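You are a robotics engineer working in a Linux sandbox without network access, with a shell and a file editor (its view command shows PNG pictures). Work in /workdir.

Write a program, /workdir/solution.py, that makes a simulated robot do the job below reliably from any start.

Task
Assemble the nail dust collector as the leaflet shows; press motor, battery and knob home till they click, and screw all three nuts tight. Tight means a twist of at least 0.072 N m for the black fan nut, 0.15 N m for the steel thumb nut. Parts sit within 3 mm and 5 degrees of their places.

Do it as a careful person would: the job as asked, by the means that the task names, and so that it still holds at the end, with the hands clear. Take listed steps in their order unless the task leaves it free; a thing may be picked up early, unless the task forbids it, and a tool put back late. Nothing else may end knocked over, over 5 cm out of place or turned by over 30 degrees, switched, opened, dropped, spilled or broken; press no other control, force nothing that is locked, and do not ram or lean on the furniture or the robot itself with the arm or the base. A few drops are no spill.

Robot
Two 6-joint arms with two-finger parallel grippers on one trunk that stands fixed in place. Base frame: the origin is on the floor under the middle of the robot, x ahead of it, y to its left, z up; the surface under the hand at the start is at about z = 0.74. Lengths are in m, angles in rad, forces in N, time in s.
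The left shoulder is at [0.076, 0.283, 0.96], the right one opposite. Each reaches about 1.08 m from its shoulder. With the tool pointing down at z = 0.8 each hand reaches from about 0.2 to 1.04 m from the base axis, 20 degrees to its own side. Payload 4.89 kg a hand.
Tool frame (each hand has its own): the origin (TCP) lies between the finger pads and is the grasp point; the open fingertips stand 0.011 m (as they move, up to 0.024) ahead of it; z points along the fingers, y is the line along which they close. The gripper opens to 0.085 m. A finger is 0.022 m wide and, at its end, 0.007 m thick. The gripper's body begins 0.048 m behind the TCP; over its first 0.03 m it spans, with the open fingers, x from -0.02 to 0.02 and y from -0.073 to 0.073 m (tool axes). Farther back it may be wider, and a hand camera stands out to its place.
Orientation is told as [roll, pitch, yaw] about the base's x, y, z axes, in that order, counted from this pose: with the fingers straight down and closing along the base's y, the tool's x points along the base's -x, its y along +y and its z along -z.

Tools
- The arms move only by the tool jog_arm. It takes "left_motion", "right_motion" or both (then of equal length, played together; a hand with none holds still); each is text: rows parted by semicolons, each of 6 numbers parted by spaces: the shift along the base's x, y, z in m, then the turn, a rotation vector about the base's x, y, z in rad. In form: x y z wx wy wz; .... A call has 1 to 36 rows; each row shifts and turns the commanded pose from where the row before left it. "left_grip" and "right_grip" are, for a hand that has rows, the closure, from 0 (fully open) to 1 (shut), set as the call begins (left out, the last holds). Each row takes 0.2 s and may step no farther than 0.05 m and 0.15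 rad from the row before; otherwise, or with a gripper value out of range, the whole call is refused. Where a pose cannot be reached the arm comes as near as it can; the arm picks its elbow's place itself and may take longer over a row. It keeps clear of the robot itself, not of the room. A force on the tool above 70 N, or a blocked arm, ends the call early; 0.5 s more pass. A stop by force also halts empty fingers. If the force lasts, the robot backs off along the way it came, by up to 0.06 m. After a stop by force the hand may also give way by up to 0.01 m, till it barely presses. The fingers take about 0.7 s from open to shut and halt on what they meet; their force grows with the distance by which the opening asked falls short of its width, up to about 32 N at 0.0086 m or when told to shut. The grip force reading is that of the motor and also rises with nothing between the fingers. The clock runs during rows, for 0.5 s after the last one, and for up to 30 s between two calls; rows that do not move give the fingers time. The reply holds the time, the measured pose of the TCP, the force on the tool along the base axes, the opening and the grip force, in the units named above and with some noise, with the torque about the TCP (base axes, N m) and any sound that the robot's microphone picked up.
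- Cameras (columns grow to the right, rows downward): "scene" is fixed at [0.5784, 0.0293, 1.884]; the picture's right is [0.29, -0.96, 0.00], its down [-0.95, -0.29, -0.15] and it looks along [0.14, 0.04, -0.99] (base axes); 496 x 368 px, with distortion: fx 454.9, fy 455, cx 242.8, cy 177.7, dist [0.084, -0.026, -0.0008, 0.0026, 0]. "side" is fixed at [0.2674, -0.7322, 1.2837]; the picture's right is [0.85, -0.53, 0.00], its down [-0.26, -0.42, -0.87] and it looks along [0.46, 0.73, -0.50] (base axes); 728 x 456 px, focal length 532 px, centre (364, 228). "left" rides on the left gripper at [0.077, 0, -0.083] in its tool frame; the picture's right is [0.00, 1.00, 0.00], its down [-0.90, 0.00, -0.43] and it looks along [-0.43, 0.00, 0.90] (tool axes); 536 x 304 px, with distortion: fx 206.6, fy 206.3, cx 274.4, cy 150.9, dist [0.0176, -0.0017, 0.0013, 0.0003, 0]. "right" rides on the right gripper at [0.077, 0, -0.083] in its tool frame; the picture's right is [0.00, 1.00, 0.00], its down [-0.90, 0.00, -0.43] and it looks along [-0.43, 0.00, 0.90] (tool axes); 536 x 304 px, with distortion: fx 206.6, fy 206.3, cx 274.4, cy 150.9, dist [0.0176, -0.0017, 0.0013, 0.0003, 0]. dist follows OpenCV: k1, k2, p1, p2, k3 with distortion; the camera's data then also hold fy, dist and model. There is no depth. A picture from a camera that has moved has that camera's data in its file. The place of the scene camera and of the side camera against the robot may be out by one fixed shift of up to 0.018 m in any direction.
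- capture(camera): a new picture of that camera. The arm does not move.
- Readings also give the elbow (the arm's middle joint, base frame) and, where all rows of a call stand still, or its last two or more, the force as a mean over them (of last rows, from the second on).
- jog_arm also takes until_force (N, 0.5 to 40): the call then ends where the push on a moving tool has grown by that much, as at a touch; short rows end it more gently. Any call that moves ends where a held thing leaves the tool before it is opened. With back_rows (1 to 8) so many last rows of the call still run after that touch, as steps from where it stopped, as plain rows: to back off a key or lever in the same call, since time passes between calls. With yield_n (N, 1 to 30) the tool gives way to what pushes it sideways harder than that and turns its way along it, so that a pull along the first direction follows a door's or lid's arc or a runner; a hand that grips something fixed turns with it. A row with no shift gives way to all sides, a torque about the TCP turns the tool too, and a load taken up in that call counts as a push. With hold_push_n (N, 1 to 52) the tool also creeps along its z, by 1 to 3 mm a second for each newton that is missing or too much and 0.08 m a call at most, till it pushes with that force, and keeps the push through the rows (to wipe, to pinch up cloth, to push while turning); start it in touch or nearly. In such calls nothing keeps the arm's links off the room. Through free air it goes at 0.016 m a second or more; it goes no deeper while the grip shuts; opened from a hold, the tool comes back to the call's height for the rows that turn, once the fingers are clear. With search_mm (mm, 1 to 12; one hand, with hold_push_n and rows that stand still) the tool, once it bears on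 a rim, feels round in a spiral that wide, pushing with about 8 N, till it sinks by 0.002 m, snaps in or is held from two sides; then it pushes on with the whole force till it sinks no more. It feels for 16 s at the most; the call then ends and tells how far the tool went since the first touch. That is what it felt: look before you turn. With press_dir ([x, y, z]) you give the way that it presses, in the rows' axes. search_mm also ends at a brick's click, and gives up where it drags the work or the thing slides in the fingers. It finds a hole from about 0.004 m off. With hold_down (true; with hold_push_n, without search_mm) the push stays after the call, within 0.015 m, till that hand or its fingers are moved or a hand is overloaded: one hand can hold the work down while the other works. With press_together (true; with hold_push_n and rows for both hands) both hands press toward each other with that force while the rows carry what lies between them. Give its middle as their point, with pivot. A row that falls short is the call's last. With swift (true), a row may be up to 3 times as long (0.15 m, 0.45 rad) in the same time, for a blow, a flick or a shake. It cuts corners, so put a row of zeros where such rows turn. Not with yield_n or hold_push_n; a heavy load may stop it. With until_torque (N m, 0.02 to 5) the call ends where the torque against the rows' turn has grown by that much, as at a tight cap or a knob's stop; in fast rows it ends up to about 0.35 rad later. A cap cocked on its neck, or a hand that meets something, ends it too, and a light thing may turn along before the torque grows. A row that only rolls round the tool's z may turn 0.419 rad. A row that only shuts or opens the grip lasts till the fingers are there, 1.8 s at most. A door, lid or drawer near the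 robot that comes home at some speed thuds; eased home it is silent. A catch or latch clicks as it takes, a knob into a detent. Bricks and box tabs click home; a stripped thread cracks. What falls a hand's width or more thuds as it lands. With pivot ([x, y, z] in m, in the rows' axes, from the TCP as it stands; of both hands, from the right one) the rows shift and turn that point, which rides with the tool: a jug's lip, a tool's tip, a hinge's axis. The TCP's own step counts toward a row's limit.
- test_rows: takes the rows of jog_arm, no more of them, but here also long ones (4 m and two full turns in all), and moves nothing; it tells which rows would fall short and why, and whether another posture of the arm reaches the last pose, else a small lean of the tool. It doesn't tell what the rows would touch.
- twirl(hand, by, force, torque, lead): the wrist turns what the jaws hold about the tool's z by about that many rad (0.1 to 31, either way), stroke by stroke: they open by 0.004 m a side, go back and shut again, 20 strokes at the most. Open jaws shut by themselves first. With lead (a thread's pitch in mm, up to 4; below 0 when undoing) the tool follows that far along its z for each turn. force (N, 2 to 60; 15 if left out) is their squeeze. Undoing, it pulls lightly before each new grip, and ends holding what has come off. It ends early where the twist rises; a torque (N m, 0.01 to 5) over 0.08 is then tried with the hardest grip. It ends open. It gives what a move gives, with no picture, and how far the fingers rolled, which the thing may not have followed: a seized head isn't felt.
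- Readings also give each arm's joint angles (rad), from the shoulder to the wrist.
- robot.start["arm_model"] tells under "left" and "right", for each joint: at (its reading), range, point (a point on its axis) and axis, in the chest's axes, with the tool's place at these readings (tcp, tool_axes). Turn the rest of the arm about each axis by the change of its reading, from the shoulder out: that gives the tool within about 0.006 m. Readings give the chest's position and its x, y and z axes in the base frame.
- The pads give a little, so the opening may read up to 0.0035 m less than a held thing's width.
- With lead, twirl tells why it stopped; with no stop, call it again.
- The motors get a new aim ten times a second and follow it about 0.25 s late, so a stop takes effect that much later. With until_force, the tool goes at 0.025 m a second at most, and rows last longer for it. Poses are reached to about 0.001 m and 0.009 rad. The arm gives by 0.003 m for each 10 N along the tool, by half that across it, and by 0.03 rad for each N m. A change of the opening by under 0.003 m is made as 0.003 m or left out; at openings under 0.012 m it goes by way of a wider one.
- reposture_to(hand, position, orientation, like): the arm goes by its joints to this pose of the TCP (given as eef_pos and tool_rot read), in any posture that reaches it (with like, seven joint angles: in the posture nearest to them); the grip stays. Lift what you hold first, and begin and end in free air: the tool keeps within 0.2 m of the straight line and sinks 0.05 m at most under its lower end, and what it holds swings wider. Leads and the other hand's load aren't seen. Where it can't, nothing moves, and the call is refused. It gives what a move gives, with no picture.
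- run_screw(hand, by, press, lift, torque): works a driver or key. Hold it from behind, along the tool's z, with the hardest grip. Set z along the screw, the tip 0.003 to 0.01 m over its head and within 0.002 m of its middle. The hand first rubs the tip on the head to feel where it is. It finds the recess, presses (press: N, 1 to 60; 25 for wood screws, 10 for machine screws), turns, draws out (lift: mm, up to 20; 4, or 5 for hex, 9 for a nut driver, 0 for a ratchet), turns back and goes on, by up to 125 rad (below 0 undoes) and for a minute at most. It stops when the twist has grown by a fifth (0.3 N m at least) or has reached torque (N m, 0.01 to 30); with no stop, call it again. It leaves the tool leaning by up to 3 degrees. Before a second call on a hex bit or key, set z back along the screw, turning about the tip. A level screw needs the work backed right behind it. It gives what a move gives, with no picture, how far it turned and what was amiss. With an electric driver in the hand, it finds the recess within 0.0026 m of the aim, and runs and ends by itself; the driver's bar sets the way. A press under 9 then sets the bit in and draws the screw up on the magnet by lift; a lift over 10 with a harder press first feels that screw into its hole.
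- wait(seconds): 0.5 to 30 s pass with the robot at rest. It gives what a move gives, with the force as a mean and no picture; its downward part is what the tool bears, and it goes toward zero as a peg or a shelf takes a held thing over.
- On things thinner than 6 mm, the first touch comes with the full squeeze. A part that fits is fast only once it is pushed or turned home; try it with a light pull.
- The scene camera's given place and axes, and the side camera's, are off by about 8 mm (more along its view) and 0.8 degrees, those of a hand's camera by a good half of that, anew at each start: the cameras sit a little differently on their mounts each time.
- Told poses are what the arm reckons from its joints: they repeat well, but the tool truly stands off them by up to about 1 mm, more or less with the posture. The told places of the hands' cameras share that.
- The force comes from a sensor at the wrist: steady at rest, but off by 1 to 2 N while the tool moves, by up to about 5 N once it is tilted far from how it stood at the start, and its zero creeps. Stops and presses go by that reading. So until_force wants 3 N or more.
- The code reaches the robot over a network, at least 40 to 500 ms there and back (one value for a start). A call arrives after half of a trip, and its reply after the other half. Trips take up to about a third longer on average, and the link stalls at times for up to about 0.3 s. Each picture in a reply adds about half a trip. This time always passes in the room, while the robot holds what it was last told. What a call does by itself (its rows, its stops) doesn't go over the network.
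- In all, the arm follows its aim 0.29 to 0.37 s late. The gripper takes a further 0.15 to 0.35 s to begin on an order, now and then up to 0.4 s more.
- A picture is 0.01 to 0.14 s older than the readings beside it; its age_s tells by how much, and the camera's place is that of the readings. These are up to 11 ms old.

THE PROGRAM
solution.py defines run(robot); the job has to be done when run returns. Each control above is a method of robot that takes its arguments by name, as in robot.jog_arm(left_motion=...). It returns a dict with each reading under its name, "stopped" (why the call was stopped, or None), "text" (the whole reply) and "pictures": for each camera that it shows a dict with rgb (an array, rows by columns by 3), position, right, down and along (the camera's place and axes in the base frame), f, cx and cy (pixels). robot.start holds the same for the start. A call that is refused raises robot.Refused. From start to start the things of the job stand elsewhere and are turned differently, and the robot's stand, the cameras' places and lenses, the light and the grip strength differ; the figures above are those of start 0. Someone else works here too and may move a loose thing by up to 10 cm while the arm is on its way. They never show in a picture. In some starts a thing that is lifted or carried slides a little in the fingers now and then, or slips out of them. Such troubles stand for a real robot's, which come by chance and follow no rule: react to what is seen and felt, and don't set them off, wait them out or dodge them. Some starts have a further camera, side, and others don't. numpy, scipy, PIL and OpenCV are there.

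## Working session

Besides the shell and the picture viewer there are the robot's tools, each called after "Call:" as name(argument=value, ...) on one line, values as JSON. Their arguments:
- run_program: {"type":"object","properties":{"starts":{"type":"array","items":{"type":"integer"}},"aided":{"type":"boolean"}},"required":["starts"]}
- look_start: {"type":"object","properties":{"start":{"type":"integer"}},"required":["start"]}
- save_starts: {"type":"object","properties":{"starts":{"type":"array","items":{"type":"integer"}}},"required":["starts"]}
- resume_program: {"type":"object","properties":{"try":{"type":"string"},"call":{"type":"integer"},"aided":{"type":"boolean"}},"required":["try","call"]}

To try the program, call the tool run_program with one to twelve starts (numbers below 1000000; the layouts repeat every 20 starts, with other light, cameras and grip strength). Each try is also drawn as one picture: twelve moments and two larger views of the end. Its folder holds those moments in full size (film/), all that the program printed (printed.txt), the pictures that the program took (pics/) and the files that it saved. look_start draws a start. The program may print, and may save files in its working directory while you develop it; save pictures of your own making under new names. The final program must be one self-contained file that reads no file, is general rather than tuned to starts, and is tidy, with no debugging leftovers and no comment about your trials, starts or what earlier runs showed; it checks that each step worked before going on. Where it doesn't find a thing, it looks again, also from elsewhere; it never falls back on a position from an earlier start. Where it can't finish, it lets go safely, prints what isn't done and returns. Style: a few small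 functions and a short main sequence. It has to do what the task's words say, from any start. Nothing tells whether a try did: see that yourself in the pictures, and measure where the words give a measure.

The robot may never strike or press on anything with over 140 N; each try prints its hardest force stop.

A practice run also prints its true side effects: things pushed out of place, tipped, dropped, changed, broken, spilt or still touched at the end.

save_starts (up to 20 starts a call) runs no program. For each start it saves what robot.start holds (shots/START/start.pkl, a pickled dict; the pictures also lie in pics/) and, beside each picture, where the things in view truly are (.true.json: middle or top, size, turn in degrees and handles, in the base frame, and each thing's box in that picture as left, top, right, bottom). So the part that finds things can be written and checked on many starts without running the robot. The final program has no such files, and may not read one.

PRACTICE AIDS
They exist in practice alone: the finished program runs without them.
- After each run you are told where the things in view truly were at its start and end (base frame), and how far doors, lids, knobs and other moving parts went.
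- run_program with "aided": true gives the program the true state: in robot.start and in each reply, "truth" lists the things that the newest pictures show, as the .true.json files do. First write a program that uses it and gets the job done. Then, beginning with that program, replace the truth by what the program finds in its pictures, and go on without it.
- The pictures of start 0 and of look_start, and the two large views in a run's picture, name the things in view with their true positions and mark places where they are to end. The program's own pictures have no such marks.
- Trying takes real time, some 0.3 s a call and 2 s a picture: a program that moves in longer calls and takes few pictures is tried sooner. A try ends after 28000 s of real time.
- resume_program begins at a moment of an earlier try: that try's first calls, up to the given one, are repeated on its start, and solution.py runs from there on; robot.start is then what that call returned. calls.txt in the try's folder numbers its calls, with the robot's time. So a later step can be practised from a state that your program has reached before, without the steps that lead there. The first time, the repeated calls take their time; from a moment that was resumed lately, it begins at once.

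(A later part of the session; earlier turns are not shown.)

```bash
cd /workdir && ls -la . src dev && cat mk && wc -l src/*.py && cat src/10_geometry.py src/20_vision.py
```

```text
.:
total 108
drwxr-xr-x 10 agent agent  4096 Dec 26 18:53 .
drwxr-xr-x 22 root  root   4096 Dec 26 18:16 ..
drwxr-xr-x  2 agent agent  4096 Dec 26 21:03 __pycache__
drwxr-xr-x  2 agent agent  4096 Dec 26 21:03 dev
-rwxr-xr-x  1 agent agent    97 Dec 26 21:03 mk
drwxr-xr-x  2 agent agent  4096 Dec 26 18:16 pics
-rwxr-xr-x  1 agent agent    75 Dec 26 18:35 py
drwxr-xr-x 39 agent agent  4096 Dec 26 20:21 runs
drwxr-xr-x 22 agent agent  4096 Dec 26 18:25 shots
-rw-r--r--  1 agent agent 57467 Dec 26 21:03 solution.py
drwxr-xr-x  2 agent agent  4096 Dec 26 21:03 src
drwxr-xr-x  3 agent agent  4096 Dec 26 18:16 start0
drwxr-xr-x  2 agent agent  4096 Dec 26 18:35 v

dev:
total 112
drwxr-xr-x  2 agent agent 4096 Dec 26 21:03 .
drwxr-xr-x 10 agent agent 4096 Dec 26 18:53 ..
-rw-r--r--  1 agent agent 2738 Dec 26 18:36 ba.py
-rw-r--r--  1 agent agent 1312 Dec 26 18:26 base.py
-rw-r--r--  1 agent agent 4935 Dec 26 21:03 debug.py
-rw-r--r--  1 agent agent 2683 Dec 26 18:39 dims.py
-rw-r--r--  1 agent agent 2488 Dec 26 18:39 dims2.py
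-rw-r--r--  1 agent agent 1984 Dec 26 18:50 dims3.py
-rw-r--r--  1 agent agent 2722 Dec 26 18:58 exp1.py
-rw-r--r--  1 agent agent 3647 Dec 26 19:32 exp2.py
-rw-r--r--  1 agent agent 1324 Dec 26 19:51 exp3.py
-rw-r--r--  1 agent agent 1250 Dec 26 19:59 exp4.py
-rw-r--r--  1 agent agent 1418 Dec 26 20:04 exp5.py
-rw-r--r--  1 agent agent 5334 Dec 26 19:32 exp_common.py
-rw-r--r--  1 agent agent 1086 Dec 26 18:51 fing.py
-rw-r--r--  1 agent agent 3651 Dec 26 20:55 lib.py
-rw-r--r--  1 agent agent  619 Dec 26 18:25 montage.py
-rw-r--r--  1 agent agent  224 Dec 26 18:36 mount2.npy
-rw-r--r--  1 agent agent  176 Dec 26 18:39 mountL.npy
-rw-r--r--  1 agent agent  176 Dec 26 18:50 mountR.npy
-rw-r--r--  1 agent agent  681 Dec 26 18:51 off.py
-rw-r--r--  1 agent agent  487 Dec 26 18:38 sweep.py
-rw-r--r--  1 agent agent 1061 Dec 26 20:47 t.py
-rw-r--r--  1 agent agent  543 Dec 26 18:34 tile.py
-rw-r--r--  1 agent agent 1593 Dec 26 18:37 tri.py
-rw-r--r--  1 agent agent  596 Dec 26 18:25 truths.py

src:
total 80
drwxr-xr-x  2 agent agent  4096 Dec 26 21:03 .
drwxr-xr-x 10 agent agent  4096 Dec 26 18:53 ..
-rw-r--r--  1 agent agent  4839 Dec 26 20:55 10_geometry.py
-rw-r--r--  1 agent agent  8287 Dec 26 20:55 20_vision.py
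-rw-r--r--  1 agent agent  6038 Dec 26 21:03 22_find.py
-rw-r--r--  1 agent agent  4498 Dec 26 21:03 25_models.py
-rw-r--r--  1 agent agent  6266 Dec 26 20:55 30_hand.py
-rw-r--r--  1 agent agent  8907 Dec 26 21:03 40_bench.py
-rw-r--r--  1 agent agent 13697 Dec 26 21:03 50_job.py
#!/bin/bash
cd /workdir; cat src/[0-9]*.py "$@" > solution.py; python3 -m py_compile solution.py
  134 src/10_geometry.py
  167 src/20_vision.py
  134 src/22_find.py
   73 src/25_models.py
  148 src/30_hand.py
  179 src/40_bench.py
  304 src/50_job.py
 1139 total
import math
from dataclasses import dataclass, replace
from functools import cache, cached_property

import cv2
import numpy as np
from scipy.spatial import ConvexHull
from scipy.spatial.transform import Rotation

MM = 0.001
X, Y, Z = np.eye(3)


# ---------------------------------------------------------------- geometry

def turn(vector):
    return Rotation.from_rotvec(vector).as_matrix()


def turn_of(matrix):
    return Rotation.from_matrix(matrix).as_rotvec()


def unit(v):
    return v / (np.linalg.norm(v, axis=-1, keepdims=True) + 1e-12)


def wrap(angle, period=2 * math.pi):
    return (angle + period / 2) % period - period / 2


@dataclass
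class Pose:
    p: np.ndarray
    R: np.ndarray

    def __call__(self, points):
        return np.asarray(points) @ self.R.T + self.p

    def __matmul__(self, other):
        return Pose(self(other.p), self.R @ other.R)

    def inverse(self):
        return Pose(-self.p @ self.R, self.R.T)

    def moved(self, shift):
        return Pose(self.p + shift, self.R)

    def turned(self, vector):
        return Pose(self.p, turn(vector) @ self.R)

    @property
    def yaw(self):
        return math.atan2(self.R[1, 0] - self.R[0, 1], self.R[0, 0] + self.R[1, 1])

    @property
    def tilt(self):
        return math.acos(np.clip(self.R[2, 2], -1, 1))


def upright(x, y, z, yaw=0.0):
    return Pose(np.array([x, y, z], float), turn(Z * yaw))


def disc(radius, x=0, y=0, sides=28):
    a = np.arange(sides) * 2 * math.pi / sides
    return np.c_[x + radius * np.cos(a), y + radius * np.sin(a)]


def plate(length, width, x=0, y=0, corner=0, steps=5):
    """A rectangle's outline, its corners cut (steps=1) or rounded."""
    a = np.linspace(0, math.pi / 2, steps + 1 if corner else 1)
    q = np.c_[length / 2 + corner * (np.cos(a) - 1), width / 2 + corner * (np.sin(a) - 1)]
    return np.vstack([q, q[::-1] * [-1, 1], -q, q[::-1] * [1, -1]]) + [x, y]


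def at(outline, z):
    return np.c_[outline, np.full(len(outline), z)] * MM


def prism(outline, low, high):
    return np.vstack([at(outline, low), at(outline, high)])


class Shape:
    """A thing's edges, from convex solids and flat marks; screens only hide edges."""

    def __init__(self, solids=(), marks=(), screens=(), spacing=1.5):
        self.solids, self.marks, self.screens = list(solids), list(marks), list(screens)
        edges, self.hulls = [], []
        for k, points in enumerate([*solids, *screens]):
            hull = ConvexHull(points)
            self.hulls.append(np.unique(hull.equations.round(7), axis=0))
            normals = hull.equations[:, :3]
            for i, j in np.argwhere(hull.neighbors > np.arange(len(normals))[:, None]):
                a, b = points[np.delete(hull.simplices[i], j)]
                n, m = normals[i], normals[hull.neighbors[i, j]]
                if k < len(solids) and n @ m < 0.9999:
                    edges.append((a, b, n, m))
        for mark in marks:
            n = unit(np.cross(mark[1] - mark[0], mark[2] - mark[1]))
            edges += [(a, b, n, n) for a, b in zip(mark, np.roll(mark, -1, 0))]
        rows = []
        for a, b, n, m in edges:
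            length = np.linalg.norm(b - a)
            count = max(1, round(length / (spacing * MM)))
            rows += [np.r_[a + (b - a) * (i + 0.5) / count, (b - a) / length, n, m, length / count]
                     for i in range(count)]
        self.points, self.tangents, self.n, self.m, self.lengths = np.hsplit(np.array(rows), [3, 6, 9, 12])
        crease = (self.n * self.m).sum(1)
        self.sharp = (crease < 0.8) | (crease > 0.9999)
        self.corners = np.vstack([*solids, *screens, *marks])
        self.bounds = np.unique(ConvexHull(self.corners).equations.round(7), axis=0)
        self.middle = (self.corners.min(0) + self.corners.max(0)) / 2
        self.radius = np.linalg.norm((self.corners - self.middle)[:, :2], axis=1).max()

    def distance(self, points):
        return (points @ self.bounds[:, :3].T + self.bounds[:, 3]).max(1)

    def hides(self, points, eye, depth=0.4 * MM):
        rays, hidden = unit(eye - points), np.zeros(len(points), bool)
        for planes in self.hulls:
            slope = rays @ planes[:, :3].T
            t = -(points @ planes[:, :3].T + planes[:, 3]) / np.where(abs(slope) < 1e-9, 1e-9, slope)
            enter = np.where(slope <= -1e-9, t, 0).max(1).clip(0)
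            hidden |= np.where(slope > -1e-9, t, 9).min(1) - enter > depth
        return hidden

    def visible(self, eye, most=9999):
        rays = unit(eye - self.points)
        front, other = (self.n * rays).sum(1) > 0.03, (self.m * rays).sum(1) > 0.03
        index = np.flatnonzero((front ^ other) | (front & self.sharp))
        index = index[::len(index) // most + 1]
        return index[~self.hides(self.points[index] + rays[index] * 0.2 * MM, eye)]


# ---------------------------------------------------------------- pictures and fitting

class View:
    """One picture, with the pose of its camera corrected by the hand's mount."""

    def __init__(self, picture, eye):
        self.rgb = np.asarray(picture["rgb"], np.uint8)
        self.image = cv2.GaussianBlur(np.sqrt(self.rgb.astype(np.float32) + 6) * 16, (0, 0), 0.6)
        axes = np.c_[picture["right"], picture["down"], picture["along"]]
        self.told = Pose(np.array(picture["position"], float), Rotation.from_matrix(axes).as_matrix())
        self.f = np.array([picture["f"], picture.get("fy", picture["f"])])
        self.centre = np.array([picture["cx"], picture["cy"]])
        self.dist = np.array(picture.get("dist", np.zeros(5)), float)
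        self.eye, self.tool = eye, None
        self.free = np.ones(self.rgb.shape[:2], np.uint8)

    @property
    def pose(self):
        return self.told @ self.eye.mount

    def pixels(self, local):
        x, y = (local[:, :2] / local[:, 2:].clip(0.01)).clip(-2.2, 2.2).T
        k1, k2, p1, p2, k3 = self.dist
        r = x * x + y * y
        s = 1 + r * (k1 + r * (k2 + r * k3))
        return np.c_[x * s + 2 * p1 * x * y + p2 * (r + 2 * x * x),
                     y * s + 2 * p2 * x * y + p1 * (r + 2 * y * y)] * self.f + self.centre

    def project(self, points):
        return self.pixels(self.pose.inverse()(points))

    def sample(self, image, px, border=cv2.BORDER_REPLICATE):
        return cv2.remap(image, px.astype(np.float32), None, cv2.INTER_LINEAR, borderMode=border)

    def sees(self, px):
        return self.sample(self.free, px[None], cv2.BORDER_CONSTANT)[0] > 0

    def silhouette(self, points):
        mask = np.zeros_like(self.free)
        return cv2.fillConvexPoly(mask, cv2.convexHull(self.project(points).round().astype(np.int32)), 1)

    def blank(self, *solids):
        """Leaves what these solids hide out of all further use."""
        for points in solids:
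            self.free[self.silhouette(points) > 0] = 0
        self.free = cv2.erode(self.free, np.ones((5, 5), np.uint8), borderValue=0)

    @cached_property
    def colours(self):
        """For each material, how much each pixel looks like it, from 0 to 1."""
        rgb = cv2.GaussianBlur(self.rgb.astype(np.float32), (0, 0), 0.7) + 6
        seen = rgb[self.free > 0]
        tint = np.log(seen[:, ::2] / seen[:, 1:2])
        blueness = np.where((abs(tint - [0.05, -0.06]) < 0.2).all(1), tint[:, 1], -1)
        logs = np.log(rgb / np.median(seen[blueness >= np.median(blueness[blueness > -1])], axis=0))
        red, blue, light = logs[..., 0] - logs[..., 1], logs[..., 2] - logs[..., 1], logs.mean(2)
        around = cv2.medianBlur(self.rgb, 41).astype(np.float32) + 6
        power, upright_edge, slanted_edge = (cv2.GaussianBlur(part, (0, 0), 2.0) for part in self.gradients)
        rounded = power - np.hypot(upright_edge, slanted_edge)
        grey, coppery = ramp(np.hypot(red, blue / 2), 0.2, 0.1), ramp(red + 0.22 * blue, 0.13, 0.22)
        black = ramp(np.log(rgb.max(2) / around.max(2).clip(np.median(seen) / 1.5)), -0.5, -1.0)
        yellow = ramp(blue, -1.0, -1.4) * (1 - coppery) * ramp(light, -1.2, -0.8)
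        return dict(white=grey * ramp(light, 0.05, 0.25), steel=grey * rounded / (rounded + 150), black=black,
                    battery=np.maximum(ramp(np.log(rgb.max(2) / np.median(seen)), -0.7, -1.1), yellow),
                    blue=ramp(blue, 0.15, 0.35) * ramp(red, -0.1, -0.4),
                    green=ramp(red, -0.55, -0.85) * ramp(blue, 0.1, 0),
                    pink=ramp(red, 0.12, 0.22) * ramp(blue, -0.2, -0.1), copper=coppery * ramp(blue, -0.06, -0.16),
                    wood=ramp(blue, -0.2, -0.4) * ramp(red, 0, 0.1) * (1 - coppery))

    @cached_property
    def gradients(self):
        gx, gy = (cv2.Sobel(self.image, -1, *axis) / 6 for axis in ((1, 0), (0, 1)))
        return (gy * gy + gx * gx).sum(2), (gy * gy - gx * gx).sum(2), -2 * (gx * gy).sum(2)

    @cached_property
    def edges(self):
        """For eight directions, how near each pixel is to an edge that runs that way."""
        _, upright_edge, slanted_edge = self.gradients
        maps = []
        for angle in np.arange(8) * math.pi / 4:
            power = (upright_edge * math.cos(angle) + slanted_edge * math.sin(angle)).clip(0)
            maps.append(cv2.GaussianBlur(power / (power + 60), (0, 0), 1.2) * self.free)
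        return np.pad(maps, ((0, 0), (1, 1), (1, 1)))


def ramp(value, zero, one):
    return ((value - zero) / (one - zero)).clip(0, 1)


def edge_profiles(view, shape, pose, offsets):
    """The colour steps across each visible edge of the shape, and how those edges move."""
    camera = view.pose
    index = shape.visible(pose.inverse()(camera.p))
    relative = camera.inverse() @ pose
    local = relative(shape.points[index])
    px = view.pixels(local)
    along = view.pixels(local + shape.tangents[index] @ relative.R.T * shape.lengths[index]) - px
    keep = view.sees(px) & (local[:, 2] > 0.03) if len(px) else np.zeros(0, bool)
    if not keep.any():
        return None
    local, px, along = local[keep], px[keep], along[keep]
    normal = unit(along[:, ::-1] * [1, -1])
    line = px[:, None] + normal[:, None] * offsets[:, None]
    step = sum(view.sample(view.image, line + (along * s + normal * 0.7)[:, None])
               - view.sample(view.image, line + (along * s - normal * 0.7)[:, None]) for s in (-0.3, 0.3))
    pull = np.c_[normal, -(normal * local[:, :2]).sum(1) / local[:, 2]] * view.f[0] / local[:, 2:]
    return np.linalg.norm(step, axis=2) / 3.5, np.linalg.norm(along, axis=1), local, pull


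def edge_offsets(view, shape, pose, reach):
    offsets = np.arange(-reach, reach + 0.01, 0.5)
    found = edge_profiles(view, shape, pose, offsets)
    if found is None:
        return None
    steps, lengths, local, pull = found
    peaks = (steps[:, 1:-1] >= steps[:, :-2]) & (steps[:, 1:-1] > steps[:, 2:])
    merit = peaks * np.sqrt(steps[:, 1:-1]) * np.exp(-(offsets[1:-1] / reach) ** 2)
    rows, best = np.arange(len(steps)), merit.argmax(1) + 1
    a, b, c = steps[rows, best - 1], steps[rows, best], steps[rows, best + 1]
    offset = offsets[best] + (0.25 * (a - c) / np.minimum(a - 2 * b + c, -1e-6)).clip(-0.3, 0.3)
    return offset, peaks.any(1) * b * b / (b * b + 30), lengths, local, pull


def edge_match(views, shape, pose):
    """The share of the shape's visible edges that the pictures bear out."""
    good = total = 0.0
    for view in views:
        found = edge_offsets(view, shape, pose, 2)
        if found:
            offset, strength, lengths = found[:3]
            good += (lengths * strength * np.exp(-(offset / 0.8) ** 2)).sum()
            total += lengths.sum()
    return good / (total + 10)


def fit(views, shape, pose, slack, reaches=(6, 4, 3, 2, 2, 2), eye=None):
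    """Moves the pose, within about its slack, onto the pictured edges; with an eye, its mount too."""
    start = pose
    stiffness = 1 / np.r_[slack, [6 * MM] * 3, [0.012] * 3] ** 2
    for reach in reaches:
        A, b = [], []
        for view in views:
            found = edge_offsets(view, shape, pose, reach)
            if found:
                offset, strength, lengths, local, pull = found
                camera = view.pose
                world = pull @ camera.R.T
                A.append(np.c_[world, np.cross(camera(local) - pose.p, world),
                               -pull * (view.eye is eye), -np.cross(local, pull) * (view.eye is eye)])
                b.append(np.c_[offset, strength * lengths])
        if not A:
            break
        count = 12 if eye else 6
        A, (offset, weight), prior = np.vstack(A)[:, :count], np.vstack(b).T, stiffness[:count]
        drift = np.r_[pose.p - start.p, turn_of(pose.R @ start.R.T)]
        if eye:
            drift = np.r_[drift, eye.mount.p, turn_of(eye.mount.R)]
        x = np.zeros(count)
        for _ in range(5):
            w = weight / (1 + ((offset - A @ x) / (0.22 * reach)) ** 2) ** 2
            x = np.linalg.solve(A.T @ (A * w[:, None]) + np.diag(prior), A.T @ (w * offset) - prior * drift)
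        pose = pose.moved(x[:3]).turned(x[3:6])
        if eye:
            eye.mount = eye.mount @ Pose(x[6:9], turn(x[9:]))
    return pose
```

```bash
cd /workdir && cat src/22_find.py src/25_models.py
```

```text
# ---------------------------------------------------------------- finding things

TABLE = 0.74
FLOORS = (TABLE, TABLE + 8 * MM)
RESTING = [5 * MM, 5 * MM, 0.2 * MM, 0.001, 0.001, 0.2]
LIKELY, SURE = 0.33, 0.62
FREELY = [5 * MM, 5 * MM, 4 * MM, 0.2, 0.2, 0.2]


@dataclass(eq=False)
class Kind:
    name: str
    shape: Shape
    colour: str
    period: float = 0.0
    leans: tuple = (0,)

    def attitudes(self, lean):
        """The ways in which it may lie at that lean."""
        step = min(0.5, 6 * MM / self.shape.radius)
        return [turn(Z * yaw) @ turn(Y * lean) @ turn(Z * side)
                for side in np.arange(0, self.period * bool(lean) or 0.1, math.pi / 4)
                for yaw in np.arange(0, 2 * math.pi if lean else self.period or 0.1, step)]


@dataclass(eq=False)
class Thing:
    kind: Kind
    pose: Pose
    score: float = 0.0
    views: tuple = ()

    @property
    def middle(self):
        return self.pose(self.kind.shape.middle)

    @property
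    def corners(self):
        return self.pose(self.kind.shape.corners)

    def distance(self, points):
        return self.kind.shape.distance(self.pose.inverse()(points))


def best_views(views, point, count=3):
    def merit(view):
        ray = point - view.pose.p
        return view.sees(view.project(point + at(disc(15, sides=6), 0))).mean() * -ray[2] / (ray @ ray)
    return [view for view in sorted(views, key=merit, reverse=True)[:count] if merit(view) > 0]


def patches(views, kind, area, height):
    """Places in the area where the kind's colour makes a patch of about its size, the likeliest first."""
    size = min(kind.shape.radius, 0.1)
    cell = max(2.5 * MM, size / 10)
    grid = np.mgrid[area[0][0]:area[1][0]:cell, area[0][1]:area[1][1]:cell, height:height + 1].T[0]
    total, weight = np.zeros((2, *grid.shape[:2]))
    for view in views:
        px, ray = view.project(grid.reshape(-1, 3)).reshape(len(grid), -1, 2), grid - view.pose.p
        trust = view.sample(view.free, px, cv2.BORDER_CONSTANT) * (ray[..., 2] / (ray * ray).sum(2)) ** 4
        total += trust * view.sample(view.colours[kind.colour], px)
        weight += trust
    inner, outer = (cv2.GaussianBlur(total / (weight + 1e-3), (0, 0), k * size / cell) for k in (0.5, 1.2))
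    response, window = inner - 0.8 * outer, np.ones((2 * round(size / cell) + 1,) * 2, np.uint8)
    peaks = (response == cv2.dilate(response, window)) & (response > 0.03)
    return grid[peaks][np.argsort(-response[peaks])]


def slide_scores(views, shape, pose, shifts):
    """How well the pictures bear out the shape's edges, for each shift of its pose."""
    total, seen = np.zeros(len(shifts)), np.full(len(shifts), 25.0)
    for view in views:
        camera = view.pose
        index, relative = shape.visible(pose.inverse()(camera.p), 70), camera.inverse() @ pose
        local = relative(shape.points[index])
        px = view.pixels(local)
        along = view.pixels(local + shape.tangents[index] @ relative.R.T * MM) - px
        way = np.round(np.arctan2(along[:, 1], along[:, 0]) * 8 / math.pi).astype(int) % 8
        x, y, z = local.T.astype(np.float32)[:, None] + (shifts @ camera.R).T.astype(np.float32)[..., None]
        warp = (px + 1.5 - local[:, :2] / local[:, 2:] * view.f).astype(np.float32)
        u, v = ((w / z * view.f[i] + warp[:, i]).clip(0, view.free.shape[1 - i] + 1).astype(int)
                for i, w in enumerate((x, y)))
        total += view.edges[way, v, u].sum(1)
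        seen += np.pad(view.free, 1)[v, u].sum(1)
    return total / seen


def guesses(views, shape, attitudes, point, span, floors):
    """Poses near the point that rest on one of the floors, the best borne out first."""
    steps = np.arange(-span, span, 1.6 * np.linalg.norm(point - views[0].pose.p) / views[0].f[0])
    shifts = np.stack(np.meshgrid(steps, steps, floors), -1).reshape(-1, 3) - floors[0] * Z
    scored = []
    for R in attitudes:
        pose = Pose(np.r_[(point - R @ shape.middle)[:2], floors[0] - (shape.corners @ R[2]).min(initial=0)], R)
        scores = slide_scores(views, shape, pose, shifts)
        scored.append((scores.max(), pose.moved(shifts[scores.argmax()])))
    return [pose for _, pose in sorted(scored, key=lambda pair: -pair[0])]


def judged(views, kind, pose, floors=FLOORS):
    """The thing fitted to the pictures from this pose on, level if that does nearly as well, and its score."""
    shape = kind.shape
    pose = fit(views, shape, pose, FREELY, (9, 7, 5, 4, 3, 2, 2) if shape.radius > 0.06 else (4, 3, 2, 2, 2))
    match = edge_match(views, shape, pose)
    if pose.tilt < 0.4:
        floor = min(floors, key=lambda z: abs(z - pose.p[2]))
        level = fit(views, shape, upright(*pose(shape.middle)[:2], floor, pose.yaw), RESTING, (3, 2, 2))
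        if 1.12 * edge_match(views, shape, level) > match:
            pose, match = level, 1.12 * edge_match(views, shape, level)
    masks = [view.silhouette(pose(shape.corners)) & view.free for view in views]
    share = sum((view.colours[kind.colour] * mask).sum() for view, mask in zip(views, masks)) / (np.sum(masks) + 1)
    return Thing(kind, pose, match * min(1, share / 0.2), views)


def best_of(things):
    return max(things, key=lambda thing: thing.score, default=None)


def recognise(views, kind, area, others=(), floors=FLOORS):
    """The best match for the kind in the area, apart from the other things, or None."""
    shape, found = kind.shape, []
    places = patches(views, kind, area, np.mean(floors) + shape.middle[2])
    for other in others:
        places = places[other.distance(places) > 4 * MM]
    for point in places[:6]:
        near = best_views(views, point)
        for lean in kind.leans if near else ():
            poses = guesses(near, shape, kind.attitudes(lean), point, 6 * MM + 0.65 * shape.radius, floors)
            found += [judged(near, kind, pose, floors) for pose in poses[:3]]
        if found and best_of(found).score > SURE:
            break
    return best_of(thing for thing in found if thing.score > LIKELY)


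# ---------------------------------------------------------------- the kit (mm, z up from each foot)

WELL, BAY, DIAL, STUD_Y, DECK = (-42, 0), (72.4, 23.6), (72.1, -54.9), 73, 70

DECK_MARKS = [at(plate(224, 164, corner=10), DECK), at(plate(40.2, 60.2, *BAY), DECK)] + [
    at(disc(1.2, DIAL[0] + 18 * math.cos(a), DIAL[1] + 18 * math.sin(a), 8), DECK)
    for a in np.radians([-30, 10, 50, 90, 130])]
WELL_MARKS = [at(plate(124.3, 124.3, *WELL), DECK)]
SOCKET_MARKS = [at(plate(47, 47, *WELL, 10.8, 1), 9), at(plate(38.3, 38.3, *WELL, 8.2, 1), 9)]
WELL_WALLS = [prism(plate(10, 130, WELL[0] + s * 62), 2, 61) for s in (-1, 1)] + [
    prism(plate(130, 10, WELL[0], s * 62), 2, 61) for s in (-1, 1)]
STUDS = [prism(disc(2.5, WELL[0], s * STUD_Y, 12), DECK, 99) for s in (-1, 1)]
HOUSING = Shape(STUDS, DECK_MARKS + WELL_MARKS + SOCKET_MARKS, [*WELL_WALLS, prism(plate(224, 164), 0, 1)], spacing=3)
BLADE = np.array([[25, 6.5, 11.8], [25, -6.5, 0], [51.7, -11, 0], [51.7, 11, 11.8]])
BLADES = [np.vstack([BLADE + [0, 0.6, -0.6], BLADE - [0, 0.6, -0.6]]) * MM @ turn(Z * k * math.pi / 4)
          for k in range(8)]
SLOPE = Pose(np.zeros(3), turn(X * math.pi / 3))
PANELS = [SLOPE(at(plate(100.5, 88, 100.5 * i - 151, 88 * j + 52), 0)) for i in range(4) for j in range(3)]
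SHEET = SLOPE(at(plate(420, 303, 0, 151.5), 0))
ANY_LEAN = (0, 0.6, math.pi / 2)

KINDS = {kind.name: kind for kind in [
    Kind("housing", HOUSING, "white", 2 * math.pi),
    Kind("leaflet", Shape([], [SHEET, *PANELS], [np.vstack([SHEET, at(plate(420, 193, 0, 96.5), 0)])], 10), "white", 2 * math.pi),
    Kind("board", Shape([prism(plate(260, 260, corner=6), 0, 8)], spacing=6), "wood", math.pi / 2),
    Kind("grille", Shape([prism(plate(140, 164, corner=9), 0, 20), prism(plate(47, 14.5), 20, 33)],
                         [at(plate(126, 126), 20)] + [at(disc(2.8, 0, s * STUD_Y, 14), 20) for s in (-1, 1)], spacing=3),
         "copper", math.pi),
    Kind("filter", Shape([prism(plate(124, 124), 0, 11.5), prism(plate(14, 40), 11.5, 23.5)],
                         [at(plate(49, 112, s * 31.5), 11.5) for s in (-1, 1)], spacing=3), "green", math.pi),
    Kind("impeller", Shape([prism(disc(26), 0, 11), prism(disc(12.6), 11, 25.5), *BLADES],
                           [at(disc(2.6, sides=14), 25.5)], spacing=2.5), "blue", math.pi / 4),
    Kind("pad", Shape([np.vstack([prism(plate(55.5, 95.5, corner=11.7), 0.8, 18), at(plate(46.8, 86.5, corner=7.7), 28)])], spacing=2),
         "pink", math.pi, (0, 0.2)),
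    Kind("battery", Shape([prism(plate(37.8, 59.8), 1.8, 42.5)], [at(plate(26.9, 45), 44.5)], spacing=2), "battery", math.pi,
         (0, 0.35, math.pi / 2)),
    Kind("motor", Shape([prism(plate(37.6, 37.6, corner=8, steps=1), 0, 16), prism(disc(2.5, sides=12), 18, 43)],
                        [at(disc(11.7), 18)]), "steel", math.pi / 2, (0, 0.3, math.pi / 2)),
    Kind("knob", Shape([prism(disc(12.7), 0, 15)]), "copper", 0, ANY_LEAN),
    Kind("fan_nut", Shape([prism(disc(9.7), 1.2, 13)], [at(disc(3.1, sides=14), 13)]), "black", 0, ANY_LEAN),
    Kind("thumb_nut", Shape([np.vstack([at(disc(11.6), 0.3), at(disc(11.1), 13)])], [at(disc(2.8, sides=14), 13)]), "steel", 0, ANY_LEAN)]}


@dataclass(eq=False)
class Step:
    """One part of the leaflet's order. Lengths are in mm."""
    name: str
    seat: tuple         # its foot in the housing's frame
    width: float        # between the fingers
    tips: float         # the fingertips above its foot
    meets: float        # how far above the seat it may first touch
    rests: float = 0    # how far above the seat it stops once it has found its way in
    across: float = 0   # the way the fingers close, from its own x (rad)
    click: bool = False
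    twist: float = 0    # the least twist of a tight nut (N m)

    @property
    def kind(self):
        return KINDS[self.name]


STEPS = [Step("motor", (*WELL, 7), 38, 8, 6, 1.5, click=True),
         Step("impeller", (*WELL, 16.5), 25.6, 14, 28),
         Step("fan_nut", (*WELL, 42.5), 19.8, 3, 9, 4.5, twist=0.072),
         Step("filter", (*WELL, 61.3), 14, 13, 9),
         Step("grille", (*WELL, DECK), 14, 22, 30, across=math.pi / 2),
         Step("thumb_nut", (WELL[0], -STUD_Y, 90), 24, 2.5, 10, 4.5, twist=0.15),
         Step("thumb_nut", (WELL[0], STUD_Y, 90), 24, 2.5, 10, 4.5, twist=0.15),
         Step("battery", (*BAY, 40), 38, 33, 30, 10, click=True),
         Step("pad", (*BAY, DECK), 56, 10, 1),
         Step("knob", (*DIAL, DECK), 26, 5, 11, 9, click=True)]
```

```bash
cd /workdir && cat src/30_hand.py src/40_bench.py
```

```text
# ---------------------------------------------------------------- the hands

DOWN = np.diag([-1.0, 1.0, -1.0])
CAMERA = Pose(np.array([0.07686, 0, -0.0831]),
              Rotation.from_matrix([[0, -0.9027, -0.4302], [1, 0, 0], [0, -0.4302, 0.9027]]).as_matrix())
OPEN = 0.0851
REACH = 0.915
SWING = 2.35
STILL = np.zeros(6)


class Trouble(Exception):
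    pass


def tip_reach(opening):
    """How far the fingertips stand ahead of the TCP."""
    return np.interp(opening / MM, [0, 25, 38, 48, 59, 72, 85], [24, 23.8, 22.7, 21.3, 19.1, 15.6, 10.9]) * MM


def finger_solids(opening):
    w, tip = opening / MM / 2, tip_reach(opening) / MM
    for s in (-1, 1):
        yield prism(plate(22, 7, 0, s * (w + 3.5)), tip - 38, tip)
        yield np.vstack([at(plate(15, 6, 0, s * (w + 7)), tip - 6),
                         prism(plate(28, 22, 0, s * (w + 13)), tip - 58, tip - 38)])
        yield np.vstack([prism(plate(30, 14, 0, s * (w + 23)), tip - 52, tip - 44), at(plate(40, 52, 0, s * 48), -70)])


@cache
def hand_points(opening):
    """Points all over the fingers, the wrist and the camera, in the tool's frame."""
    wrist, camera = prism(disc(45, sides=8), -220, -75), prism(plate(44, 44, 80), -125, -72)
    return Shape([*finger_solids(opening), wrist, camera], spacing=6).points


def facing(yaw, pitch=0.0):
    return turn(Z * yaw) @ turn(Y * pitch) @ DOWN


def heading(tool_R):
    return Pose(None, tool_R @ DOWN).yaw


class Hand:
    """One arm with its gripper and camera; its load is a thing in the tool's frame."""

    def __init__(self, robot, side):
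        self.robot, self.side = robot, side
        self.sign = 1 if side == "left" else -1
        model = robot.start["arm_model"][side]
        self.shoulder = np.add(robot.start["chest position"], model["point"][0])
        self.wrist = -Z * math.dist(model["tcp"], model["point"][-1])
        self.mount, self.camera_offsets = upright(0, 0, 0), []
        self.load, self.sounds = None, ""
        self.read(robot.start)
        self.aim = self.pose

    def read(self, reply):
        rot = Rotation.from_euler("xyz", reply[self.side + "_tool_rot"]).as_matrix()
        self.pose = Pose(np.array(reply[self.side + "_eef_pos"], float), rot @ DOWN)
        self.opening = reply[self.side + "_grip_width"]
        self.twist = reply[self.side + "_wrist_torque"][2]
        self.sounds += str(reply.get("heard") or "")

    def jog(self, rows, opening=None, **options):
        """Plays the rows; returns why they were stopped, or None."""
        if opening is not None:
            options[self.side + "_grip"] = float(np.clip(1 - opening / OPEN, 0, 1))
        options[self.side + "_motion"] = "; ".join(" ".join(f"{v:.5f}" for v in row) for row in rows)
        reply = self.robot.jog_arm(**options)
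        self.read(reply)
        for row in rows:
            self.aim = self.aim.moved(row[:3]).turned(row[3:])
        trust = 1.0 if reply["stopped"] or "hold_push_n" in options else 0.4 * (not np.any(rows[-1]))
        self.aim = self.aim.moved(trust * (self.pose.p - self.aim.p)).turned(
            trust * turn_of(self.pose.R @ self.aim.R.T))
        if self.load and self.opening < 8 * MM:
            name, self.load = self.load.kind.name, None
            raise Trouble(f"the {name} slipped out")
        return reply["stopped"]

    def poses_along(self, goals, step):
        """A way through the goals; the wrist turns by way of straight ahead, never past its end."""
        poses = [self.aim]
        for goal in goals:
            here = poses[-1]
            yaw, swing = heading(here.R), heading(goal.R) - heading(here.R)
            lean = turn(-Z * yaw) @ here.R
            tip, shift = turn_of(turn(-Z * (yaw + swing)) @ goal.R @ lean.T), goal.p - here.p
            count = math.ceil(max(np.linalg.norm(shift) / step, math.hypot(swing, *tip) / 0.135) - 1e-6)
            poses += [Pose(here.p + shift * t, turn(Z * (yaw + swing * t)) @ turn(tip * t) @ lean)
                      for t in np.linspace(0, 1, count + 1)[1:]]
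        return poses

    def rows_along(self, goals, step):
        poses = self.poses_along(goals, step)
        return [np.r_[b.p - a.p, turn_of(b.R @ a.R.T)] for a, b in zip(poses, poses[1:])]

    def go(self, *goals, step=0.04, opening=None):
        rows = self.rows_along(goals, step) + [STILL]
        for i in range(0, len(rows), 36):
            stopped = self.jog(rows[i:i + 36], opening)
            if stopped:
                raise Trouble(stopped)

    def feel(self, goal, force=5, step=1.5 * MM):
        """Moves gently toward the goal; tells whether it touched something."""
        rows = self.rows_along([goal], step) or [STILL]
        return any(self.jog(rows[i:i + 36], until_force=force) for i in range(0, len(rows), 36))

    def push(self, force, **search):
        self.jog([STILL] * 10, hold_push_n=force, **search)

    def roll(self, angle, **options):
        """Turns about the tool's own axis, clockwise from above; returns why it was stopped, or None."""
        count = max(1, math.ceil(abs(angle) / 0.4))
        return self.jog([np.r_[0, 0, 0, self.aim.R[:, 2] * angle / count]] * count, **options)

    def set_opening(self, opening):
        self.jog([STILL] * 4, opening)

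    def let_go(self, gap=8 * MM):
        load, self.load = self.load, None
        self.set_opening(self.opening + gap)
        return load

    def body(self):
        points = hand_points(round(self.opening, 2))
        return np.vstack([points, self.load.corners]) if self.load else points

    def stretch(self, pose):
        return np.linalg.norm(pose(self.wrist) - self.shoulder)

    def within_reach(self, pose):
        way = self.shoulder - pose(self.wrist)
        return pose.moved(unit(way * [1, 1, 0]) * max(0, self.stretch(pose) - REACH + 0.02))

    def look(self):
        view = View(self.robot.capture(camera=self.side)["pictures"][self.side], self)
        self.camera_offsets.append(view.told.p - self.pose(CAMERA.p))
        view.told = view.told.moved(-np.median(self.camera_offsets[-9:], axis=0))
        view.tool = view.told @ CAMERA.inverse()
        view.free[-len(view.free) // 9:] = 0
        view.blank(*(view.tool(solid) for solid in finger_solids(self.opening)))
        return view


# ---------------------------------------------------------------- what stands where

OVER_ALL = TABLE + 0.12
HIGH = TABLE + 0.31
AROUND_HOUSING = [((0, 0.08), 0.22, 0, 0.1), ((0, -0.08), 0.22, 0, 0.1), ((0, 0), 0.2, -1.4, 0),
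                  ((0, 0), 0.2, 0, -0.45), ((0, 0), 0.2, 1.4, 0.3), ((0.02, 0), 0.18, 0, 0.44)]


class Bench:
    """The table as last seen, and the moves that need to know of it."""

    def __init__(self, robot):
        self.hands = [Hand(robot, side) for side in ("right", "left")]
        self.hand = self.housing = self.leaflet = None
        self.boards, self.loose, self.done, self.surveys = [], [], [], 0

    @property
    def fixtures(self):
        return [thing for thing in (self.housing, self.leaflet, *self.boards) if thing]

    def seat(self, step):
        return self.housing.pose @ upright(*np.multiply(step.seat, MM))

    def park(self, hand):
        self.travel(hand, Pose(np.array([0.45, 0.42 * hand.sign, HIGH]), DOWN), OPEN)

    def use(self, hand):
        if self.hand not in (None, hand):
            self.park(self.hand)
        self.hand = hand
        return hand

    def travel(self, hand, goal, opening=None):
        """Takes the hand to the goal, over everything on the table and round the leaflet."""
        body = hand.body()
        start, end = (pose.moved(Z * max(0, OVER_ALL - pose(body)[:, 2].min())) for pose in (hand.aim, goal))

        def room(route):
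            return min(0.02, *(self.leaflet.distance(pose(body)).min() for pose in hand.poses_along(route, 0.02)))

        if start.p[2] > hand.aim.p[2] + MM:
            hand.go(start, step=0.015)
        routes = [[end]] + [[hand.aim.moved(-X * back), end.moved(-X * back), end] for back in (0.05, 0.12)]
        hand.go(*(max(routes, key=room) if self.leaflet else routes[0]), opening=opening)
        if end.p[2] > goal.p[2]:
            hand.go(goal, step=0.015)

    def look_from(self, hand, pose):
        pose = hand.within_reach(pose)
        while self.leaflet and self.leaflet.distance(pose(hand_points(OPEN))).min() < 0.02:
            pose = pose.moved([-0.01, 0, 0.005])
        self.travel(hand, pose, OPEN)
        return hand.look()

    def look_at(self, hand, point, distance, yaw, pitch):
        R = facing(yaw, pitch)
        return self.look_from(hand, Pose(point - R @ CAMERA(Z * distance), R))

    def look_down(self, hand, places, yaw=0.0):
        return [self.look_from(hand, Pose(np.array([np.clip(x, 0.33, 0.82), y * hand.sign, HIGH]), facing(yaw, 0.15)))
                for x, y in places]

    def find_housing(self, hand):
        kind = self.housing.kind if self.housing else KINDS["housing"]
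        for y, yaw in ((0.1, 0), (0.0, 0.5), (0.05, -0.5)):
            views = self.look_down(hand, [(x, y) for x in (0.45, 0.62, 0.79)], yaw)
            found = recognise(views, kind, [[0.3, -0.35], [1.1, 0.35]], floors=[TABLE])
            if found and found.score > 0.45:
                self.housing = replace(found, pose=upright(*found.pose.p[:2], TABLE, found.pose.yaw), views=())
                return
        raise Trouble("the housing is not to be seen")

    def calibrate(self, hand):
        """Learns how the hand's camera sits on its mount, from pictures all round the housing."""
        middle = self.housing.pose(Z * 0.06)
        views = [self.look_at(hand, middle + [x, y * hand.sign, 0], *how) for (x, y), *how in AROUND_HOUSING]
        pose = fit(views, HOUSING, self.housing.pose, [0.01, 0.01, 0.3 * MM, 0.002, 0.002, 0.1],
                   (14, 12, 10, 8, 6, 4, 3, 2, 2, 2), eye=hand)
        self.housing = replace(self.housing, pose=upright(*pose.p[:2], TABLE, pose.yaw), views=views[2:])
        return edge_match(views, HOUSING, pose) > 0.45

    def refit_housing(self, views):
        shape = self.housing.kind.shape
        pose = fit(views, shape, self.housing.pose, RESTING, (7, 5, 4, 3, 2, 2))
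        if min(edge_match([view], shape, pose) for view in views) < 0.25:
            return False
        self.housing = replace(self.housing, pose=upright(*pose.p[:2], TABLE, pose.yaw), views=views)
        return True

    def see_housing(self, hand):
        """Looks where exactly the housing stands now; returns the pictures."""
        for _ in range(3):
            views = [self.look_at(hand, self.housing.pose(Z * 0.06), 0.21, *how) for how in ((0.7, 0), (-0.7, 0.3))]
            if self.refit_housing(views):
                return views
            self.find_housing(hand)
        raise Trouble("the housing is not to be made out")

    def survey(self, hand):
        x, shift = self.housing.pose.p[0], 0.03 * (self.surveys % 3)
        places = [(x - 0.25, 0.36), (x - 0.07, 0.4), (x + 0.12, 0.36), (x + 0.12, 0.12), (x - 0.07, 0.08), (x - 0.25, 0.12)]
        return self.look_down(hand, np.add(places, [-shift, shift]))

    def take_stock(self, views):
        """Finds the leaflet, the boards and the parts that are still to be fitted."""
        self.surveys += 1
        x, y, _ = self.housing.pose.p
        area = [[x - 0.36, y - 0.68], [x + 0.28, y + 0.68]]
        if not self.leaflet:
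            kind, point = KINDS["leaflet"], np.array([x + 0.25, y, TABLE + 0.1])
            near = sorted(views, key=lambda view: np.linalg.norm(view.tool.p - point))[:4]
            facing_us = [turn(Z * (yaw - math.pi / 2)) for yaw in np.arange(-0.3, 0.31, 0.02)]
            self.leaflet = best_of(judged(near, kind, pose, [TABLE])
                                   for pose in guesses(near, kind.shape, facing_us, point, 0.16, [TABLE])[:3])
            for edge in (area[0][1], area[1][1]):
                half = np.sort([[area[0][0], y], [area[1][0], edge]], axis=0)
                self.boards.append(recognise(views, KINDS["board"], half, floors=[TABLE]))
        self.loose = []
        for step in sorted(STEPS[len(self.done):], key=lambda step: -step.kind.shape.radius):
            self.loose += filter(None, [recognise(views, step.kind, area, [self.housing, self.leaflet, *self.loose])])

    def get_to_know(self):
        for hand in self.hands:
            self.park(hand)
        views = []
        for hand in self.hands:
            self.use(hand)
            if not self.housing:
                self.find_housing(hand)
            if not self.calibrate(hand):
                hand.mount = upright(0, 0, 0)
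                self.find_housing(hand)
                if not self.calibrate(hand):
                    raise Trouble(f"the {hand.side} camera does not make out the housing")
            views += self.survey(hand)
        self.take_stock(views)

    def look_everywhere(self):
        order = sorted(self.hands, key=lambda hand: hand is not self.hand)
        self.take_stock([view for hand in order for view in self.survey(self.use(hand))])

    def inspect(self, hand, thing):
        """Looks at a loose thing from close by; returns it as it lies now, or None."""
        self.loose.remove(thing)
        for turn_by in (0, 0.4, -0.4):
            point = np.r_[thing.middle[:2], TABLE + 0.02]
            views = [self.look_at(hand, point, 0.23, yaw + turn_by, pitch)
                     for yaw, pitch in ((0.9, -0.25), (-0.9, -0.25), (0, 0.25))]
            seen = judged(views, thing.kind, thing.pose)
            if seen.score < SURE:
                area = point[:2] + np.array([[-0.15], [0.15]])
                others = [self.housing, self.leaflet, *self.loose]
                seen = best_of(filter(None, [seen, recognise(views, thing.kind, area, others)]))
            if seen.score > LIKELY:
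                if math.dist(seen.middle[:2], point[:2]) < 0.02:
                    self.loose.append(seen)
                    return seen
                thing = seen
        return None

    def free_spot(self, radius):
        """A place in front of the housing with room for a thing of this radius."""
        x, y, _ = self.housing.pose.p
        spots = np.mgrid[x - 0.3 + radius:x - 0.1:0.01, y - 0.18:y + 0.18:0.01, TABLE:TABLE + 1].reshape(3, -1).T
        room = np.min([thing.distance(spots + Z * 4 * MM) for thing in self.fixtures + self.loose], axis=0)
        return spots[np.argmax(room.clip(0, radius + 0.07) - 0.1 * abs(spots[:, 1]) - 0.02 * abs(spots[:, 0] - x + 0.2))]

    def record(self, step):
        """From now on the part belongs to the housing's shape."""
        self.done.append(step)
        shape, part, seat = self.housing.kind.shape, step.kind.shape, upright(*np.multiply(step.seat, MM))
        solids, marks = [seat(solid) for solid in part.solids], [seat(mark) for mark in part.marks]
        if step.name == "grille":
            shape = Shape(shape.solids + solids, shape.marks + marks, shape.screens, spacing=3)
        else:
            shape = Shape(shape.solids, shape.marks, shape.screens + [np.vstack(solids)], spacing=3)
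        self.housing = replace(self.housing, kind=replace(self.housing.kind, shape=shape))
```

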